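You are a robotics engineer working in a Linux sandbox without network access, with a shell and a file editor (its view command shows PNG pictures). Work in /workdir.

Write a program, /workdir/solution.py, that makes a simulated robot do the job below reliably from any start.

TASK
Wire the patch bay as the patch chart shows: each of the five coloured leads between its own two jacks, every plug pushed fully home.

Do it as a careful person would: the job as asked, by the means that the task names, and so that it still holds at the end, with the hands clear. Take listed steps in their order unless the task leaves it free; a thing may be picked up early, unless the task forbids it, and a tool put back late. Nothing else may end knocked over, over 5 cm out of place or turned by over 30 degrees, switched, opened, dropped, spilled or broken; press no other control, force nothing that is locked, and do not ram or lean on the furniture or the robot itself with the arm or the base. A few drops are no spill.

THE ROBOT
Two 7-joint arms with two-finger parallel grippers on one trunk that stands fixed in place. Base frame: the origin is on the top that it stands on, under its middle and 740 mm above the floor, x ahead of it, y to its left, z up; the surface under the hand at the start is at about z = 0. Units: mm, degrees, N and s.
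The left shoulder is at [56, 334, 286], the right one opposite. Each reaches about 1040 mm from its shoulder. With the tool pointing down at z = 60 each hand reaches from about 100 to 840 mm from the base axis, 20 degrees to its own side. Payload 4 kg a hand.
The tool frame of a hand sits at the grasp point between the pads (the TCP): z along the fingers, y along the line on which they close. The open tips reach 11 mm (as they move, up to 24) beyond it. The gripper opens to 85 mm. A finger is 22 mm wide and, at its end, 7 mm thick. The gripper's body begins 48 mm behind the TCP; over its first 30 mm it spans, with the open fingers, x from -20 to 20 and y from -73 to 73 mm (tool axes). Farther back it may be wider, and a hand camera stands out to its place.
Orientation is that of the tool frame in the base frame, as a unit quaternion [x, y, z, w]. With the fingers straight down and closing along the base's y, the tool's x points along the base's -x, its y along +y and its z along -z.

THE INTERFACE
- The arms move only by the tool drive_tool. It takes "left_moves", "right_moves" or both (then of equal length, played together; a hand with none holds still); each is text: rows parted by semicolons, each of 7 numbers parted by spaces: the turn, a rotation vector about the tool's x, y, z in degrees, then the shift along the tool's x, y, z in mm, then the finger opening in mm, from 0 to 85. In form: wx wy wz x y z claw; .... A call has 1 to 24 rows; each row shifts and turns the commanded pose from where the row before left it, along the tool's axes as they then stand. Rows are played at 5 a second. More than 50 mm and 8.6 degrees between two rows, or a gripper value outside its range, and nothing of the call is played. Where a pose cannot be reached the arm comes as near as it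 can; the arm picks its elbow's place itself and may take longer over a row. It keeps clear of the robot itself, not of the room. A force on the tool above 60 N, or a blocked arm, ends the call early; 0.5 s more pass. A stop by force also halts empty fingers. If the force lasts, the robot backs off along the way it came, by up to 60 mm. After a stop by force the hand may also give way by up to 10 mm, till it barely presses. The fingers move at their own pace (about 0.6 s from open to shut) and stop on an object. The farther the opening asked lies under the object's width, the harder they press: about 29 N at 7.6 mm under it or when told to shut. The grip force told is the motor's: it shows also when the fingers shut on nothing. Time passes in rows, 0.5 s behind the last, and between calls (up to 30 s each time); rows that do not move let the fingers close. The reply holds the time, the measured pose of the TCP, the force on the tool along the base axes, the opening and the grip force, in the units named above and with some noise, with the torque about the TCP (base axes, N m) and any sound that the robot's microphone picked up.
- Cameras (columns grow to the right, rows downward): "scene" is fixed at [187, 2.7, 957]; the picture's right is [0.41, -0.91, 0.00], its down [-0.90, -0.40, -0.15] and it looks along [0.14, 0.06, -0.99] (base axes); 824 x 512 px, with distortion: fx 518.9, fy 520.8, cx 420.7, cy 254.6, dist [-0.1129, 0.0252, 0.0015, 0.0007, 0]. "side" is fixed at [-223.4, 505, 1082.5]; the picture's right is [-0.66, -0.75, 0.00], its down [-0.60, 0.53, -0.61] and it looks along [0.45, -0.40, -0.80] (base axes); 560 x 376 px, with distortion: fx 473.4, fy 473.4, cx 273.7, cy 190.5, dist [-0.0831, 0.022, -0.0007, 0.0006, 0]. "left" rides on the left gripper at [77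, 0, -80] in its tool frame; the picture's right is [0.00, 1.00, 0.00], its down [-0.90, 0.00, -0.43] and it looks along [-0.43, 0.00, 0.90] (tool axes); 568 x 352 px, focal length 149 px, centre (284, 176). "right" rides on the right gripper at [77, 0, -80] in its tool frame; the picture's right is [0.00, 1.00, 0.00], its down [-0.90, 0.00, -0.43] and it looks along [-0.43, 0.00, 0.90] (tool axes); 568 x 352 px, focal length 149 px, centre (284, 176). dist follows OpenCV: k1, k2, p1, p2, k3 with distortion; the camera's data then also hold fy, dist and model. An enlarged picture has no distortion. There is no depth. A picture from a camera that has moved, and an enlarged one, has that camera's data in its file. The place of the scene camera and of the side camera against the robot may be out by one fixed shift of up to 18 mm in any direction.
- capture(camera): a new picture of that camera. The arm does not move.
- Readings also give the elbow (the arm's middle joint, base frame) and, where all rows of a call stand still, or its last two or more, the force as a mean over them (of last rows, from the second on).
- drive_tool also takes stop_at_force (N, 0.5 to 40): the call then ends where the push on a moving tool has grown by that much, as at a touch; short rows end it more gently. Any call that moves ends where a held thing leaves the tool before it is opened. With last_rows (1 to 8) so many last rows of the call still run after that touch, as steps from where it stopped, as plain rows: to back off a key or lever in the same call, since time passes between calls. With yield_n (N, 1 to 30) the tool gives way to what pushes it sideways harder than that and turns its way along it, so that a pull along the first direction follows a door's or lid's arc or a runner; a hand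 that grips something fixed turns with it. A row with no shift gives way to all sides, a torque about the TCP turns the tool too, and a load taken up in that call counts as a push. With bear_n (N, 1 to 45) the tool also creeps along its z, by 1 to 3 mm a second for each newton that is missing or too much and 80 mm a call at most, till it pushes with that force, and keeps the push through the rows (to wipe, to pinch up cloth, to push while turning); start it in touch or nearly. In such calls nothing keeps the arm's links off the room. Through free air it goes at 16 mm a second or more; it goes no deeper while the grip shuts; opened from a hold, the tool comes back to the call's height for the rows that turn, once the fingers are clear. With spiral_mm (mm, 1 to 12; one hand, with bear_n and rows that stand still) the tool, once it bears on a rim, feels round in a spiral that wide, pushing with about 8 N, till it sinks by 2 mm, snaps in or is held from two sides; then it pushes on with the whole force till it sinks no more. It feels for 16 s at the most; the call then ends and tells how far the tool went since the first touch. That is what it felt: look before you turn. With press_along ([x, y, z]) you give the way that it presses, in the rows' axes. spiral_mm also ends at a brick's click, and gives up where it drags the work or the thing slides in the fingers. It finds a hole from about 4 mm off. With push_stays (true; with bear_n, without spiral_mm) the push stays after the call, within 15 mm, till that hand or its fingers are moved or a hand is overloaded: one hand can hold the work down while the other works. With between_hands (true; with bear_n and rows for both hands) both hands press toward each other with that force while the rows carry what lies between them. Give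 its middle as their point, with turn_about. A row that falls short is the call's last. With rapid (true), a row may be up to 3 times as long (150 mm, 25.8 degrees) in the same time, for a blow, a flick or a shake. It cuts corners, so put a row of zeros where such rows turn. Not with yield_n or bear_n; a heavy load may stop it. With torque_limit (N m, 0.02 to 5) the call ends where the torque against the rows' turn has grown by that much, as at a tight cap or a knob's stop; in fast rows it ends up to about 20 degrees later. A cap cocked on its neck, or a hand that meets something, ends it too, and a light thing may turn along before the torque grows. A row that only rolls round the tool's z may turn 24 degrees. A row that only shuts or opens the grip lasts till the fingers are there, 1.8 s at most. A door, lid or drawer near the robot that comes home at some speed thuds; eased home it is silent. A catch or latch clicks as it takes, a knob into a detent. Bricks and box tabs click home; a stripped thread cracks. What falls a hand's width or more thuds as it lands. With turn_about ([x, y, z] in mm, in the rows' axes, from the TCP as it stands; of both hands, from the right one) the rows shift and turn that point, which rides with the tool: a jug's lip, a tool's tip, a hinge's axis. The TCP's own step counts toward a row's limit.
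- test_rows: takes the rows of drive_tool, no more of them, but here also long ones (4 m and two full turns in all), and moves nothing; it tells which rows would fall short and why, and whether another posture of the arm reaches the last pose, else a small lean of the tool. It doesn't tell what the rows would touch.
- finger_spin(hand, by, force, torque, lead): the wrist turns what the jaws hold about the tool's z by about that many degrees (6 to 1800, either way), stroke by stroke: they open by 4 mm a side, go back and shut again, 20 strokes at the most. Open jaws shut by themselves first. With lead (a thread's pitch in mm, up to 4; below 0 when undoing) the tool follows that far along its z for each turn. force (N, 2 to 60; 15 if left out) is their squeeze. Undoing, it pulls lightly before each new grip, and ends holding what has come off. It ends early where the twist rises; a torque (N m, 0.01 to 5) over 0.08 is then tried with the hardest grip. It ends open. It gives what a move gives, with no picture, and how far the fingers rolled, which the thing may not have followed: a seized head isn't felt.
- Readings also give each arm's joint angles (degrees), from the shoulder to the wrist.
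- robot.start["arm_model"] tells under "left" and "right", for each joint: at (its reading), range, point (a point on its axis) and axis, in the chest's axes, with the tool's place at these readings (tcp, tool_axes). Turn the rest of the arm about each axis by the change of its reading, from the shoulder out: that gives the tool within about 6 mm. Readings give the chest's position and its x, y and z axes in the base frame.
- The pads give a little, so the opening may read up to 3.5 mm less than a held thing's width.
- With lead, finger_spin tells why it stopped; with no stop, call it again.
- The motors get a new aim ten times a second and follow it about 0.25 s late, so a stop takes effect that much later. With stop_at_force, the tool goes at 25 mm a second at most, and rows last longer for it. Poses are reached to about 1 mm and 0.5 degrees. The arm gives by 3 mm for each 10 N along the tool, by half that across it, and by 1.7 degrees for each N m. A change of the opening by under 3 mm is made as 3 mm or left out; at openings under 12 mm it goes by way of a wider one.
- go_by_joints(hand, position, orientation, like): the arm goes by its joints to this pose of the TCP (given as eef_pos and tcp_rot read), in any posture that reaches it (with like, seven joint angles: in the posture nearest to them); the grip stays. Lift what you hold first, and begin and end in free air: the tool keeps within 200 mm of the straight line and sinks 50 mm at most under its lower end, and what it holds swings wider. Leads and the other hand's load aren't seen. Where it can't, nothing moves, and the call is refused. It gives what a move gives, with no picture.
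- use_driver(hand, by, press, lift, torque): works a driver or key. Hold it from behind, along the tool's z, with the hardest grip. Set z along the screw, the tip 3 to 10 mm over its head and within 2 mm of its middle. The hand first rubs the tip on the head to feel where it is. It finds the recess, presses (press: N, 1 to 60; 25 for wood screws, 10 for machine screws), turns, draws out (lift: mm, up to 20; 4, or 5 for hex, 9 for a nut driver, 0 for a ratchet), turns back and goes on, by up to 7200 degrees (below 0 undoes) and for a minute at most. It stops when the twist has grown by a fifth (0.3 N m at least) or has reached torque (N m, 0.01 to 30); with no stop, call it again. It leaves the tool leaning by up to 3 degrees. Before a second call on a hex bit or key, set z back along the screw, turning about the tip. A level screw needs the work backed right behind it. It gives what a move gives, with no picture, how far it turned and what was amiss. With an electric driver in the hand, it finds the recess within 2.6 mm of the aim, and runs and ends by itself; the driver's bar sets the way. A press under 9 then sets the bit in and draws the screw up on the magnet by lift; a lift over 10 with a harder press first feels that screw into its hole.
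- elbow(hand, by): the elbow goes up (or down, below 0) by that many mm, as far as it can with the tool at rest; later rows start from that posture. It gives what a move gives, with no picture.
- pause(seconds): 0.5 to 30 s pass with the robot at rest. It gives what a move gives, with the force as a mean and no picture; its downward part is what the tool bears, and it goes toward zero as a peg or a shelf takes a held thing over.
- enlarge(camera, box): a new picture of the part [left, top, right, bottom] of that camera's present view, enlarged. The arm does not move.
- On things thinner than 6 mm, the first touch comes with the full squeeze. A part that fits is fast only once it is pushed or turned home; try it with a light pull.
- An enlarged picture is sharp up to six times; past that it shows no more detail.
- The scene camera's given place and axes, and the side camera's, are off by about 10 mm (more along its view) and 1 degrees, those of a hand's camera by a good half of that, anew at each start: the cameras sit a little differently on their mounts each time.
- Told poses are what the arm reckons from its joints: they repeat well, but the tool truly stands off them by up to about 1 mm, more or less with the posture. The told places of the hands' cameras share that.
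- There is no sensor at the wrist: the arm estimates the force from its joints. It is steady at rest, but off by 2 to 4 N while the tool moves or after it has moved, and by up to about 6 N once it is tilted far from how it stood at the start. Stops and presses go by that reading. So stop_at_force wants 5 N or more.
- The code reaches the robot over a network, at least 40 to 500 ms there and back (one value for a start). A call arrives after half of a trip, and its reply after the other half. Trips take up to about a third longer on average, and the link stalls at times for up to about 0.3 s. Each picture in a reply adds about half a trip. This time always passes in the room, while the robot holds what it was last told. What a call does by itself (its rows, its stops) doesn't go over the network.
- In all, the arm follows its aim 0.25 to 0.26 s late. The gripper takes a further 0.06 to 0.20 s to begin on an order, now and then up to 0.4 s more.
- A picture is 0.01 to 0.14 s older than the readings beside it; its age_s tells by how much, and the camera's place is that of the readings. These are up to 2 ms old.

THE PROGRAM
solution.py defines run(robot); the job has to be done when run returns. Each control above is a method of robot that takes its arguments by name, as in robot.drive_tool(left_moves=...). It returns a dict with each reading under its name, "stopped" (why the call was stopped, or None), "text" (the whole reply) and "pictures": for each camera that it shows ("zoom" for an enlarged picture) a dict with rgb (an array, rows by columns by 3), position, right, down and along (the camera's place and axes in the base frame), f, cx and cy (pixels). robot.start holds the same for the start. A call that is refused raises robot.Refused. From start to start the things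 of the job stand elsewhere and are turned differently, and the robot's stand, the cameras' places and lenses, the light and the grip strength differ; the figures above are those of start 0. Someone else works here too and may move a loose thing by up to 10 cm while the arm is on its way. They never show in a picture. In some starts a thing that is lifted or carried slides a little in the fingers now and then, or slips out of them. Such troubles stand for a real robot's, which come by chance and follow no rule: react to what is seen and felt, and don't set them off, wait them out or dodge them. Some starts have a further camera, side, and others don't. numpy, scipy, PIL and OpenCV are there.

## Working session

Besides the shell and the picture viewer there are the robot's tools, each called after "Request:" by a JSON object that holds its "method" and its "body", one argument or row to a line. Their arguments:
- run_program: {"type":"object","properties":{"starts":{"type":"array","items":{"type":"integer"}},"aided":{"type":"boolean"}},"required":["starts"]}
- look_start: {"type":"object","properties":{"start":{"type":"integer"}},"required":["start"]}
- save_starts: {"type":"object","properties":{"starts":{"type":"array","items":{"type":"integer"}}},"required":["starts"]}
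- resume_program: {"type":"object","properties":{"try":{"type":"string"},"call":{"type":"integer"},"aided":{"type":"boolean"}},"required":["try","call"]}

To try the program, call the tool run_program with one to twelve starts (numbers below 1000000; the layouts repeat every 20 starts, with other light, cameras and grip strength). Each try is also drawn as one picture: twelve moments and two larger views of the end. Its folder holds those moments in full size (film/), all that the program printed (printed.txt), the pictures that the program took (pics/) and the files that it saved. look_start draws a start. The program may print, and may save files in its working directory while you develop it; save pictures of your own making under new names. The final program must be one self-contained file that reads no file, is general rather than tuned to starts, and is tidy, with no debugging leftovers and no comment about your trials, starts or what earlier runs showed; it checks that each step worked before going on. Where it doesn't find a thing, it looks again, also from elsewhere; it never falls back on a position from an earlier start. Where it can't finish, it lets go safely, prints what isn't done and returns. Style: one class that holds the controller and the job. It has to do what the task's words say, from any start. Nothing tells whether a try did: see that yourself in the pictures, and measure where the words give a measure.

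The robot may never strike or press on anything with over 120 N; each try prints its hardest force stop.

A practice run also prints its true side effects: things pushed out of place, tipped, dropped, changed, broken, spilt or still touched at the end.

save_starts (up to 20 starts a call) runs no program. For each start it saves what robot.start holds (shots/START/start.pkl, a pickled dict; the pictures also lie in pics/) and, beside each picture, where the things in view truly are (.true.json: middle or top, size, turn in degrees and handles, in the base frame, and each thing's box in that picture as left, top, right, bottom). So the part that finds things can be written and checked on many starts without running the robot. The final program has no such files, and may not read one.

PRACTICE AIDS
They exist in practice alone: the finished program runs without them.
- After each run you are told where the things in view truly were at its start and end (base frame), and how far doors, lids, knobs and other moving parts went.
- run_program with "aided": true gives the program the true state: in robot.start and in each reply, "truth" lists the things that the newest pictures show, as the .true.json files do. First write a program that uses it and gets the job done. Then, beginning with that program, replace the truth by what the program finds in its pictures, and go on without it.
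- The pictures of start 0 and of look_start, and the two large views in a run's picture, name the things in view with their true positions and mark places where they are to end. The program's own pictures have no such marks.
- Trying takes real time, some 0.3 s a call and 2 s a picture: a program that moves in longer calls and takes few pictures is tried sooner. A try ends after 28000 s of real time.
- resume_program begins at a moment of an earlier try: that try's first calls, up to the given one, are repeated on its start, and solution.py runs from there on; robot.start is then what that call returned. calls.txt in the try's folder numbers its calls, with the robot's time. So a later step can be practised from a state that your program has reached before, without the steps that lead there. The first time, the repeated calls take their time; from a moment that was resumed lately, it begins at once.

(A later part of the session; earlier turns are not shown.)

```bash
cd /workdir && ls && wc -l src/*.py && cat src/a_head.py src/b_arm.py src/c_move.py
```

```text
base.py
bays.pkl
build.sh
ch.py
col.py
dev.py
ed.py
exp1.py
exp2.py
exp3.py
exp4.py
exp5.py
feas.py
kin.py
mont.py
off1.py
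pics
runs
shots
shp.py
solution.py
src
start0
t_c2.py
t_cal.py
t_col.py
t_find.py
t_hold.py
t_lay.py
t_pair.py
t_plan.py
tile.py
tr.py
v
vis1.py
x1.py
  271 src/a_head.py
  241 src/b_arm.py
   67 src/c_move.py
  256 src/d_see.py
  226 src/e_plugs.py
  185 src/f_plan.py
  278 src/g_job.py
   93 src/z_dev.py
   27 src/z_test1.py
 1644 total
"""Wire a patch bay as its chart shows.

Each plug is taken with the hand at a slant, stood upright and pushed into its
jack. The hand cameras find the bay, the chart and the plugs, and every move is
tried on a model of the arm and the desk before it is made.

Lengths are in mm. A "stance" is a pose of the tool as six numbers: x, y, z,
heading (the side that the camera is on), lean (about that heading) and slant
(of the fingers toward that heading), the angles in degrees.
"""
import cv2
import numpy as np
from scipy.optimize import least_squares, linear_sum_assignment
from scipy.spatial.transform import Rotation

HANDS = ("left", "right")
UP = np.array([0.0, 0.0, 1.0])
TOOL_DOWN = np.diag([1.0, -1.0, -1.0])
CAMERA_AT = np.array([77.0, 0.0, -80.0])

# The bay, in its own frame: origin in the middle of its top, y toward the outputs.
BAY_HALF = np.array([137.0, 67.0])
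BAY_TOP = 53.0
MAP_STEP = 0.5
JACKS = np.array([[39.0 * (col - 2.5), 24.0 * row, 0.0] for row in (1, -1) for col in range(6)])

# The chart, in its own frame: origin in the middle of its front foot, y toward its back.
CHART_LEAN = np.radians(26.5)
CHART_HALF_WIDTH, CHART_DEPTH, CHART_TOP = 210.0, 193.0, 265.0
CHART_PANEL_AT, CHART_PANEL_HALF = 197.0, np.array([127.0, 68.0])
CHART_DOTS = JACKS[:, :2] * 1.025

# A plug, along its axis from the middle of its barrel.
BARREL_RADIUS, PIN_RADIUS = 7.0, 3.175
BOOT_END, BARREL_HALF, PIN_TIP = -28.0, 18.0, 48.0
PIN_LENGTH = PIN_TIP - BARREL_HALF
CORD_REACH = 275.0      # how far a lead's two ends may be taken apart


def plug_outline():
    """Points of a plug's outline: along its axis, across, off toward its rim, and the weight of each.

    Rows of the first kind lie on its sides, the others on the far half or the near half of a rim.
    """
    sides = [(t, s * r, 0.0, w) for s in (-1, 1) for t, r, w in (
        *((t, BARREL_RADIUS, 1.0) for t in np.linspace(-16, 16, 9)),
        *((t, PIN_RADIUS, 0.8) for t in np.linspace(21, 45, 7)), (-26, 3.3, 0.5), (-23.5, 3.7, 0.5), (-21, 4.1, 0.5))]
    outer = [(t, s * u, np.sqrt(r * r - u * u), w) for s in (-1, 1) for t, r, u, w in (
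        (18, 7, 4.3, 1), (18, 7, 5.6, 1), (-18, 6.6, 5.4, 1), (48, 1.9, 0.4, 1.5), (48, 1.9, 1.3, 1.5))]
    near = [(t, s * u, np.sqrt(r * r - u * u), w) for s in (-1, 1) for t, r, u, w in (
        (18, 7, 0.8, 1), (18, 7, 2.3, 1), (-18, 6.6, 1, 1), (-18, 6.6, 3, 1), (-28, 3, 0.5, 1), (-28, 3, 1.5, 1))]
    return np.array(sides + outer + near), np.repeat([0, 1, 2], [len(sides), len(outer), len(near)])


OUTLINE, OUTLINE_KIND = plug_outline()

# Colours as log(R/G) and log(B/G), counted from those of the bay's grey top.
HUES = {"green": (-0.66, -0.52), "blue": (-0.38, 0.58), "white": (0.01, -0.04),
        "red": (0.95, -0.1), "yellow": (0.2, -1.1)}

PAD_HALF, PAD_END = 11.0, 23.5
AHEAD = 5.0         # how far the middle of a held barrel is ahead of the pads' contact
GAP = 23.0          # finger opening round a plug
CAGE = 18.0         # finger opening that frees a plug but keeps it from rolling
SAFE_Z = 260.0      # tool height for travel, over the cords of the finished leads
HOVER = 82.0        # a held pin's height over the bay while it is lined up

# Angles between the fingers and a plug that suit its insertion, each with a cost.
INSERTION_ANGLES = ((45.0, 0.0), (55.0, 0.4), (35.0, 0.6), (66.0, 1.0))
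# Where a pin feels for a jack's mouth, toward the camera and sideways, after each fresh look.
SEARCHES = ([(0, 0), (3, 0), (-3, 0)], [(0, 0), (0, 2.5), (0, -2.5), (5.5, 0), (-5.5, 0)],
            [(2.5, 2.5), (-2.5, -2.5), (2.5, -2.5), (-2.5, 2.5)])


def mirrored(balls, axis):
    balls = np.array(balls, float)
    other = balls.copy()
    other[:, axis] *= -1
    return np.vstack([balls, other])


# The hand as balls (x, y, z, radius) in the tool frame, the fingers' ends first.
HAND_BALLS = np.vstack([
    mirrored(mirrored([[6.5, 14.5, 19, 4.5], [6, 15.5, 9, 6], [6, 16.5, -3, 7], [6, 17.5, -14, 7]], 0), 1),
    mirrored(mirrored([[6, 30.5, -24, 9], [11, 18, -26, 10], [6, 43, -42, 11], [6, 55, -64, 13],
                       [10, 16, -48, 12], [6, 40, -76, 13]], 0), 1),
    mirrored([[-43, 8, -86, 16], [-43, 8, -112, 16], [60, 28, -135, 29]], 1),
    [[79, 0, -94, 26], [52, 0, -112, 18], [55, 0, -150, 30], [0, 0, -105, 43], [0, 0, -140, 45],
     [0, 0, -180, 45], [0, 0, -220, 48], [0, 0, -265, 56], [0, 0, -310, 58]]])
FINGER_BALLS = 16


def unit(v):
    return v / np.linalg.norm(v, axis=-1, keepdims=True)


def level(heading):
    """The level unit vector of a heading."""
    angle = np.radians(heading)
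    return np.stack([np.cos(angle), np.sin(angle), np.zeros_like(angle)], -1)


def heading_of(v):
    return np.degrees(np.arctan2(v[..., 1], v[..., 0]))


def wrap(angle):
    return (angle + 180.0) % 360.0 - 180.0


def turned(heading):
    """The axes, as columns, of a level frame with this heading."""
    x = level(np.asarray(heading, float))
    return np.stack([x, np.cross(UP, x), np.broadcast_to(UP, x.shape)], -1)


def axes_of(stance):
    angles = np.asarray(stance, float)[..., 3:] * [1, 1, -1]
    matrix = Rotation.from_euler("ZXY", angles.reshape(-1, 3), degrees=True).as_matrix()
    return matrix.reshape(angles.shape + (3,)) @ TOOL_DOWN


def stance_of(place, axes):
    turn = axes @ TOOL_DOWN
    angles = [np.arctan2(-turn[..., 0, 1], turn[..., 1, 1]), np.arcsin(np.clip(turn[..., 2, 1], -1, 1)),
              np.arctan2(turn[..., 2, 0], turn[..., 2, 2])]
    return np.concatenate([place, np.degrees(np.stack(angles, -1))], -1)


def stance_with(point, place, heading, slant, lean=0.0):
    """The stance that puts a point of the tool frame at a place."""
    stance = np.r_[0.0, 0.0, 0.0, heading, lean, slant]
    stance[:3] = place - axes_of(stance) @ point
    return stance


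def shifted(stance, shift):
    return stance + np.r_[shift, 0.0, 0.0, 0.0]


def raised(stance, height):
    return shifted(stance, UP * max(height - stance[2], 0.0))


def side_steps(stance, sweep):
    """Two stances for a pair of pictures, to the left and right of one."""
    return [shifted(stance, axes_of(stance)[:, 1] * sweep * side) for side in (-0.5, 0.5)]


def in_rows(stances, step=45.0, turn=7.5):
    """Cuts the straight ways between stances into steps that fit a row each."""
    rows = [stances[0]]
    for a, b in zip(stances, stances[1:]):
        count = max(np.linalg.norm(b[:3] - a[:3]) / step, np.linalg.norm(b[3:] - a[3:]) / turn)
        if count > 1e-6:
            rows.extend(np.linspace(a, b, int(np.ceil(count)) + 1)[1:])
    return np.array(rows)


def to_segment(points, a, b):
    along = np.clip((points - a) @ (b - a) / ((b - a) @ (b - a)), 0.0, 1.0)
    return np.linalg.norm(points - a - along[..., None] * (b - a), axis=-1)


def project(picture, points):
    ray = points - picture["position"]
    depth = np.maximum(ray @ picture["along"], 1.0)
    x, y = ray @ picture["right"] / depth, ray @ picture["down"] / depth
    if "dist" in picture:
        r2 = np.minimum(x * x + y * y, 1.5)
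        gain = 1 + picture["dist"][0] * r2 + picture["dist"][1] * r2 * r2
        x, y = x * gain, y * gain
    return np.stack([picture["cx"] + picture["f"] * x,
                     picture["cy"] + picture.get("fy", picture["f"]) * y], -1)


def ray_of(picture, pixel):
    x, y = (np.asarray(pixel) - [picture["cx"], picture["cy"]]).T / picture["f"]
    return unit(picture["along"] + np.multiply.outer(x, picture["right"]) + np.multiply.outer(y, picture["down"]))


def sample(picture, image, points, how=cv2.INTER_LINEAR):
    """An image's values where the points lie in it; 0 outside it."""
    pixels = project(picture, points).astype(np.float32)
    values = cv2.remap(image, pixels.reshape(-1, *pixels.shape[-2:]), None, how)
    return values.reshape(points.shape[:-1] + image.shape[2:])


def grid(half, step):
    """Points of the plane z = 0 round its origin, as rows by columns by 3."""
    x, y = np.meshgrid(*(np.arange(-round(h / step), round(h / step) + 1) * step for h in half))
    return np.stack([x, y, np.zeros_like(x)], -1)


def log_grey(picture):
    return np.log(picture["rgb"].astype(np.float32).mean(2) + 8)


def log_hue(rgb, cast=(0.0, 0.0)):
    """log(R/G) and log(B/G) less a camera's cast, and the log of the brightest channel."""
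    log = np.log(rgb.astype(np.float32) + 8)
    return log[..., 0] - log[..., 1] - cast[0], log[..., 2] - log[..., 1] - cast[1], log.max(-1)


def hold_way(hold):
    """The way that the pin points in the tool frame.

    A hold is the barrel's place there, the pin's angle from the fingers and its skew toward one pad.
    """
    angle, skew = np.radians(hold[..., 3]), np.radians(hold[..., 4])
    return np.stack([np.sin(angle) * np.cos(skew), np.sin(skew), np.cos(angle) * np.cos(skew)], -1)


def held_point(hold, along=0.0):
    """A point of a held plug's axis in the tool frame."""
    return hold[..., :3] + along * hold_way(hold)


def firm(hold):
    """Whether a hold has the pin pointing well ahead and enough of the barrel between the pads to push it."""
    barrel = held_point(hold, np.arange(-BARREL_HALF, BARREL_HALF)[:, None])
    between = (np.abs(barrel[:, 0]) <= PAD_HALF) & (barrel[:, 2] <= PAD_END)
    lowest = np.max(np.array([[PAD_HALF, 0, PAD_END], [-PAD_HALF, 0, PAD_END]]) @ hold_way(hold))
    return 20 < hold[3] < 76 and between.sum() >= 4 and held_point(hold, BARREL_HALF) @ hold_way(hold) > lowest + 4


def fine_detail(grey, blur):
    """What is left of a top view without its shading and glare; 0 where it shows nothing."""
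    seen = cv2.erode((grey > 0).astype(np.float32), np.ones((5, 5)))
    smooth = cv2.GaussianBlur(grey * seen, (0, 0), blur) / (cv2.GaussianBlur(seen, (0, 0), blur) + 1e-6)
    return np.tanh((grey - smooth) / 0.25) * seen


def pin_way(plugs):
    """The way that the pin points, for plugs given as x, y, z, heading and rise."""
    rise = np.radians(plugs[..., 4:5])
    return level(plugs[..., 3]) * np.cos(rise) + UP * np.sin(rise)


def plug_points(plugs, along):
    """Points of the plugs' axes, this far from the middle of the barrel toward the pin."""
    return plugs[..., None, :3] + pin_way(plugs)[..., None, :] * np.array(along, float)[:, None]


def ramp(x, low, high):
    return np.clip((x - low) / (high - low), 0.0, 1.0)


class PatchBayJob:
    """The controller and the job."""

    def __init__(self, robot):
        self.robot = robot
        self.readings = robot.start
        self.random = np.random.default_rng(0)
        chest, axes = np.array(robot.start["chest position"]), np.array(robot.start["chest axes"])
        self.models = {hand: self.arm_model(robot.start["arm_model"][hand], chest, axes) for hand in HANDS}
        self.openings = dict.fromkeys(HANDS, 85.0)
        self.parked = set()
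        self.snapped = False    # whether a plug was heard to snap home
        self.active = None      # the hand at work
        self.casts = {}         # hand: its camera's colour cast
        self.print_map = None   # the fine detail of the bay's top
        self.mounts = {}        # hand: how its camera truly sits against its told place
        self.bay = None         # x, y, heading
        self.chart = None       # x, y, heading
        self.wiring = {}        # colour: its two jacks
        self.seated = {}        # jack: colour
        self.desk = []          # points known to lie on the desk
        self.loose = {colour: [] for colour in HUES}         # colour: its loose plugs as last seen

    # ------------------------------------------------------------ arm model

    @staticmethod
    def arm_model(told, chest, axes):
        spins = unit(np.array(told["axis"]) @ axes)
        return {"at": np.radians(told["at"]), "range": np.radians(told["range"]),
                "points": chest + np.array(told["point"]) @ axes, "spins": spins,
                "skews": np.array([np.cross(np.eye(3), spin) for spin in spins]),
                "tcp": chest + np.array(told["tcp"]) @ axes,
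                "axes": Rotation.from_matrix((np.array(told["tool_axes"]) @ axes).T).as_matrix()}

    def forward(self, hand, joints):
        """Tool place and axes, joint places and joint axes for a batch of postures."""
        model = self.models[hand]
        turn, shift = np.tile(np.eye(3), (len(joints), 1, 1)), np.zeros((len(joints), 3))
        points, spins = [], []
        for angle, point, spin, skew in zip((joints - model["at"]).T, model["points"], model["spins"], model["skews"]):
            points.append(turn @ point + shift)
            spins.append(turn @ spin)
            angle = angle[:, None, None]
            turn = turn @ (np.eye(3) + np.sin(angle) * skew + (1 - np.cos(angle)) * (skew @ skew))
            shift = points[-1] - turn @ point
        return turn @ model["tcp"] + shift, turn @ model["axes"], np.stack(points, 1), np.stack(spins, 1)

    def step_toward(self, hand, joints, stances):
        """One least-squares step of a batch of postures, as the arm takes it, and how far off they were."""
        place, axes, points, spins = self.forward(hand, joints)
        twist = Rotation.from_matrix(axes_of(stances) @ axes.transpose(0, 2, 1)).as_rotvec()
        error = np.hstack([(stances[:, :3] - place) / 1000, twist])
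        motion = np.concatenate([np.cross(spins, place[:, None] - points) / 1000, spins], 2)
        low, high = self.models[hand]["range"].T
        free = np.ones(joints.shape)
        for _ in range(2):
            weighted = motion * free[..., None]
            system = motion.transpose(0, 2, 1) @ weighted + 1e-4 * np.eye(6)
            change = np.clip((weighted @ np.linalg.solve(system, error[..., None]))[..., 0], -0.5, 0.5)
            free[(joints + change < low) | (joints + change > high)] = 1e-4
        return np.clip(joints + change, low, high), np.linalg.norm(error * [1000, 1000, 1000, 200, 200, 200], axis=1)

    def posture(self, hand):
        return np.radians(self.readings[hand + "_joint angles"])

    def tool(self, hand):
        axes = Rotation.from_quat(self.readings[hand + "_tcp_rot"]).as_matrix()
        return np.array(self.readings[hand + "_eef_pos"], float), axes

    def stance(self, hand, near=0.0):
        """The hand's stance, with its heading within half a turn of the one given."""
        stance = stance_of(*self.tool(hand))
        stance[3] = near + wrap(stance[3] - near)
        return stance

    # ------------------------------------------------------------ clearances

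    def on_bay(self, points):
        return np.r_[self.bay[:2], BAY_TOP] + points @ turned(self.bay[2]).T

    def in_bay(self, points):
        return (points - np.r_[self.bay[:2], BAY_TOP]) @ turned(self.bay[2])

    def room_distance(self, points):
        """How far points are from the bay, its plugs, the chart and the wall behind the chart."""
        local = self.in_bay(points)
        out = np.concatenate([np.abs(local[..., :2]) - BAY_HALF, local[..., 2:]], -1)
        distance = np.linalg.norm(np.maximum(out, 0), axis=-1) + np.minimum(out.max(-1), 0)
        over = np.maximum(local[..., 2] - (BARREL_HALF - BOOT_END), 0) ** 2
        for jack in self.seated:
            aside = (local[..., 0] - JACKS[jack, 0]) ** 2 + (local[..., 1] - JACKS[jack, 1]) ** 2
            distance = np.minimum(distance, np.sqrt(aside + over) - BARREL_RADIUS)
        return np.minimum(distance, self.chart_distance(points) - 8)

    def chart_distance(self, points):
        """How far points are from the chart and from the wall behind it."""
        x, y, z = np.moveaxis((points - np.r_[self.chart[:2], 0]) @ turned(self.chart[2]), -1, 0)
        ahead = z * np.sin(CHART_LEAN) - y * np.cos(CHART_LEAN)
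        chart = np.maximum(np.maximum(np.abs(x) - CHART_HALF_WIDTH, z - CHART_TOP), ahead)
        return np.minimum(chart, CHART_DEPTH - y)

    def body_distance(self, hand, points):
        """How far points are from the mast, the arms' feet and the other arm, unless that is yet to be parked."""
        other = HANDS[hand == "left"]
        rods = [([-100, 0, 80], [45, 0, 80], 42), ([0, 0, 0], [0, 0, 60], 48), ([0, 0, 100], [-200, 0, 950], 30)]
        for model in self.models.values():
            rods.append((model["points"][1] * [1, 1, 0], model["points"][1], 55))
        if other != self.active:
            tool, _, joints, _ = self.forward(other, self.posture(other)[None])
            chain = [*joints[0, [1, 3, 5]], tool[0]]
            rods += [(a, b, 75) for a, b in zip(chain, chain[1:])]
        return np.min([to_segment(points, np.array(a, float), np.array(b, float)) - r for a, b, r in rods], 0)

    def hand_clearance(self, hand, places, axes):
        """The least room round the hand in each pose; the fingers' ends may touch the desk."""
        points = places[..., None, :] + HAND_BALLS[:, :3] @ np.swapaxes(axes, -1, -2)
        distance = self.room_distance(points)
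        rest = points[..., FINGER_BALLS:, :]
        distance[..., FINGER_BALLS:] = np.min(
            [distance[..., FINGER_BALLS:], rest[..., 2], self.body_distance(hand, rest)], 0)
        return (distance - HAND_BALLS[:, 3]).min(-1)

    def loop_cost(self, stances):
        """How deep the hand is, in each stance, where the cords of the finished leads are apt to be."""
        points = stances[:, None, :3] + HAND_BALLS[FINGER_BALLS:, :3] @ axes_of(stances).transpose(0, 2, 1)
        cost = np.zeros(len(stances))
        for jacks in self.wiring.values():
            if all(jack in self.seated for jack in jacks):
                apart = to_segment(points, *self.on_bay(JACKS[jacks] + 95 * UP)) - HAND_BALLS[FINGER_BALLS:, 3]
                cost += 0.8 * ramp(apart[:, -12:].min(1), 70, -30)
        return cost

    def arm_clearance(self, hand, joints):
        """The least room round the elbow and forearm in each posture."""
        points = self.forward(hand, joints)[2]
        points = np.stack([(points[:, 1] + 2 * points[:, 3]) / 3, points[:, 3],
                           (points[:, 3] + points[:, 4]) / 2, points[:, 4], points[:, 5]], 1)
        distance = np.min([self.room_distance(points), self.body_distance(hand, points), points[..., 2]], 0)
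        return distance.min(1) - 58

    # ------------------------------------------------------------ planning

    def follow(self, hand, joints, routes):
        """Plays routes on the model from these postures: each one's strain, inf where it fails."""
        limits = self.models[hand]["range"]
        length = max(map(len, routes))
        routes = np.array([np.vstack([route, np.tile(route[-1], (length - len(route), 1))]) for route in routes])
        joints, strain = joints.copy(), np.zeros(len(routes))
        for row in range(length):
            live = np.flatnonzero(np.isfinite(strain))
            if not len(live):
                break
            now = joints[live]
            for _ in range(3):
                now, error = self.step_toward(hand, now, routes[live, row])
            slack = np.degrees(np.minimum(now - limits[:, 0], limits[:, 1] - now))
            room = self.arm_clearance(hand, now)
            jump = np.degrees(np.abs(now - joints[live]).max(1))
            cost = (ramp(slack.min(1), 12, 0) + 2 * ramp(slack[:, [3, 5]].min(1), 8, 0) + 2 * ramp(room, 30, 0)
                    + ramp(np.degrees(now[:, 3]), 40, 15) + ramp(jump, 14, 30))
            cost[(error > 1.5) | (room < 0) | (jump > 30)] = np.inf
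            joints[live], strain[live] = now, np.maximum(strain[live], cost)
        return strain

    def postures_for(self, hand, stances):
        """For each stance, elbow-up postures with the elbow swung differently; NaN where there is none."""
        foot = self.models[hand]["points"][1]
        wrists = stances[:, :3] - 310 * axes_of(stances)[..., 2] - foot
        spin = self.models[hand]["spins"][0, 2]
        found = []
        for swing in (0, -35, 35, -70, 70):
            joints = np.tile(np.radians([0.0, 30, swing, 95, 0, 60, 0]), (len(stances), 1))
            place, _, points, _ = self.forward(hand, joints[:1])
            joints[:, 0] = np.radians(wrap(spin * (heading_of(wrists) - heading_of(points[0, 5] - foot))))
            place, axes, _, spins = self.forward(hand, joints)
            want = axes_of(stances)[..., 0]
            joints[:, 6] = np.clip(np.arctan2(np.sum(np.cross(axes[..., 0], want) * spins[:, 6], 1),
                                              np.sum(axes[..., 0] * want, 1)), -3.0, 3.0)
            for _ in range(14):
                joints, error = self.step_toward(hand, joints, stances)
            joints[error > 0.5] = np.nan
            found.append(joints)
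        return np.stack(found, 1)

    def swing_is_clear(self, hand, start, end):
        """Whether the arm stays clear, and near the straight line, while its joints go from start to end."""
        joints = np.linspace(start, end, 25)
        places, axes, _, _ = self.forward(hand, joints)
        return (places[:, 2].min() > min(places[0, 2], places[-1, 2]) - 25
                and to_segment(places, places[0], places[-1] + 0.01).max() < 180
                and self.hand_clearance(hand, places, axes).min() > 0 and self.arm_clearance(hand, joints).min() > 0)

    def reachable(self, hand, stances):
        """Which of these stances the arm can take with its elbow and forearm clear."""
        if not len(stances):
            return np.zeros(0, bool)
        postures = self.postures_for(hand, np.array(stances))
        room = self.arm_clearance(hand, np.nan_to_num(postures).reshape(-1, 7)).reshape(len(stances), -1)
        return np.any((room > 0) & np.isfinite(postures[..., 0]), 1)

    def choose(self, options):
        """The cheapest option that its arm can play, with its "lead_in" and "swing" filled in; or None.

        An option has a hand, a cost and a route of stances. The hand rises, comes over the route's
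        beginning, either in a straight line or by a swing of its joints, and sinks to it.
        """
        options = sorted(options, key=lambda option: option["cost"])
        for first in range(0, min(len(options), 200), 40):
            ranked = [plan for hand in HANDS for plan in self.ways_into(
                hand, [option for option in options[first:first + 40] if option["hand"] == hand])]
            for plan in sorted(ranked, key=lambda plan: plan["cost"]):
                hand = plan["hand"]
                if plan["swing"] is None or self.swing_is_clear(hand, self.risen_posture(hand), plan["swing"]):
                    return plan
        return None

    def playable(self, hand, options):
        """The cheapest option whose route the hand can play from where it is; or None."""
        options = sorted(options, key=lambda option: option["cost"])
        for first in range(0, min(len(options), 200), 40):
            clear = [option for option in options[first:first + 40] if self.route_clearance(hand, option["route"]) >= 0]
            if clear:
                routes = [in_rows([self.stance(hand, option["route"][0][3]), *option["route"]]) for option in clear]
                costs = self.follow(hand, np.tile(self.posture(hand), (len(clear), 1)), routes)
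                if np.isfinite(costs).any():
                    return clear[np.argmin(costs + [option["cost"] for option in clear])]
        return None

    def ways_into(self, hand, options):
        """A plan for each way in which the arm can come to an option's route and play it."""
        options = [option for option in options if self.route_clearance(hand, option["route"]) >= 0]
        if not options:
            return []
        here, posture = self.stance(hand), self.posture(hand)
        tops = np.array([raised(option["route"][0], SAFE_Z) for option in options])
        trials = []
        for option, top, postures in zip(options, tops, self.postures_for(hand, tops)):
            for laps in (-360, 0, 360):
                start = np.r_[here[:3], top[3] + wrap(here[3] - top[3]) + laps, here[4:]]
                lead_in = [start, raised(start, SAFE_Z), top]
                rows = in_rows(lead_in)[1:]
                if abs(start[3] - top[3]) < 300 and (not len(rows) or self.route_clearance(hand, rows) >= 0):
                    trials.append((dict(option, lead_in=lead_in, swing=None), posture, len(rows) / 50))
            trials += [(dict(option, lead_in=[top], swing=joints), joints, 0.4 + np.abs(joints - posture).max() / 4)
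                       for joints in postures if np.isfinite(joints).all()]
        if not trials:
            return []
        strains = self.follow(hand, np.array([joints for _, joints, _ in trials]),
                              [in_rows([*plan["lead_in"], *plan["route"]]) for plan, _, _ in trials])
        return [dict(plan, cost=plan["cost"] + effort + strain)
                for (plan, _, effort), strain in zip(trials, strains) if np.isfinite(strain)]

    def risen_posture(self, hand):
        joints = self.posture(hand)[None]
        here = self.stance(hand)
        for stance in in_rows([here, raised(here, SAFE_Z)]):
            for _ in range(2):
                joints, _ = self.step_toward(hand, joints, stance[None])
        return joints[0]

    def route_clearance(self, hand, route):
        rows = in_rows(route, step=45.01, turn=7.51)
        return self.hand_clearance(hand, rows[:, :3], axes_of(rows)).min()

    # ------------------------------------------------------------ motion

    def row_texts(self, hand, stances, step=45.0, turn=7.5):
        """The rows that take the hand from where it is through the stances."""
        rows = in_rows([self.stance(hand, stances[0][3]), *stances], step, turn)
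        axes = axes_of(rows)
        back = axes[:-1].transpose(0, 2, 1)
        turns = Rotation.from_matrix(back @ axes[1:]).as_rotvec(degrees=True) if len(rows) > 1 else []
        shifts = (back @ np.diff(rows[:, :3], axis=0)[..., None])[..., 0]
        return [" ".join(f"{x:.3f}" for x in (*w, *s, self.openings[hand])) for w, s in zip(turns, shifts)]

    def drive(self, hand, rows, **guard):
        """Plays rows; False if the robot stopped them early."""
        for first in range(0, len(rows), 24):
            self.readings = self.robot.drive_tool(**{hand + "_moves": ";".join(rows[first:first + 24])}, **guard)
            self.snapped |= "snap" in self.readings["text"]
            if self.readings["stopped"]:
                return False
        return True

    def move(self, hand, stances, step=45.0, turn=7.5, **guard):
        """Goes through the stances; False if the hand did not arrive."""
        if not self.drive(hand, self.row_texts(hand, stances, step, turn), **guard):
            return False
        miss = self.stance(hand, stances[-1][3]) - stances[-1]
        return np.linalg.norm(miss[:3]) < 5 and np.linalg.norm(miss[3:]) < 3

    def set_fingers(self, hand, opening):
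        self.openings[hand] = opening
        self.drive(hand, [f"0 0 0 0 0 0 {opening}"] * 2)

    def begin(self, plan):
        """Brings the hand to the first stance of a chosen plan."""
        hand, lead_in = plan["hand"], plan["lead_in"]
        self.parked.discard(hand)
        if plan["swing"] is not None:
            self.move(hand, [raised(self.stance(hand), SAFE_Z)])
            try:
                self.readings = self.robot.go_by_joints(
                    hand=hand, position=lead_in[0][:3].tolist(), like=np.degrees(plan["swing"]).tolist(),
                    orientation=Rotation.from_matrix(axes_of(lead_in[0])).as_quat().tolist())
            except self.robot.Refused:
                return False
        return self.move(hand, [*lead_in, plan["route"][0]])

    def park(self, hand):
        """Draws a hand up beside its own shoulder, on the side away from the other arm."""
        if hand in self.parked:
            return
        side = 1 if hand == "left" else -1
        foot = self.models[hand]["points"][1] * [1, 1, 0]
        heading = self.stance(hand)[3]
        options = []
        for bearing in side * np.arange(-15.0, 91.0, 15.0):
            for turn in (0, -60, 60, -120, 120, 180):
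                stance = np.r_[foot + 260 * level(bearing) + 400 * UP, heading + turn, 0, 0]
                if self.route_clearance(hand, [stance]) > 40:
                    options.append({"hand": hand, "route": [stance], "cost": abs(bearing - 75 * side) / 20})
        plan = self.choose(options)
        if plan and self.begin(plan):
            self.parked.add(hand)

    def take_turn(self, hand):
        """Clears the other arm out of this one's way."""
        self.park(HANDS[hand == "left"])
        self.active = hand
```

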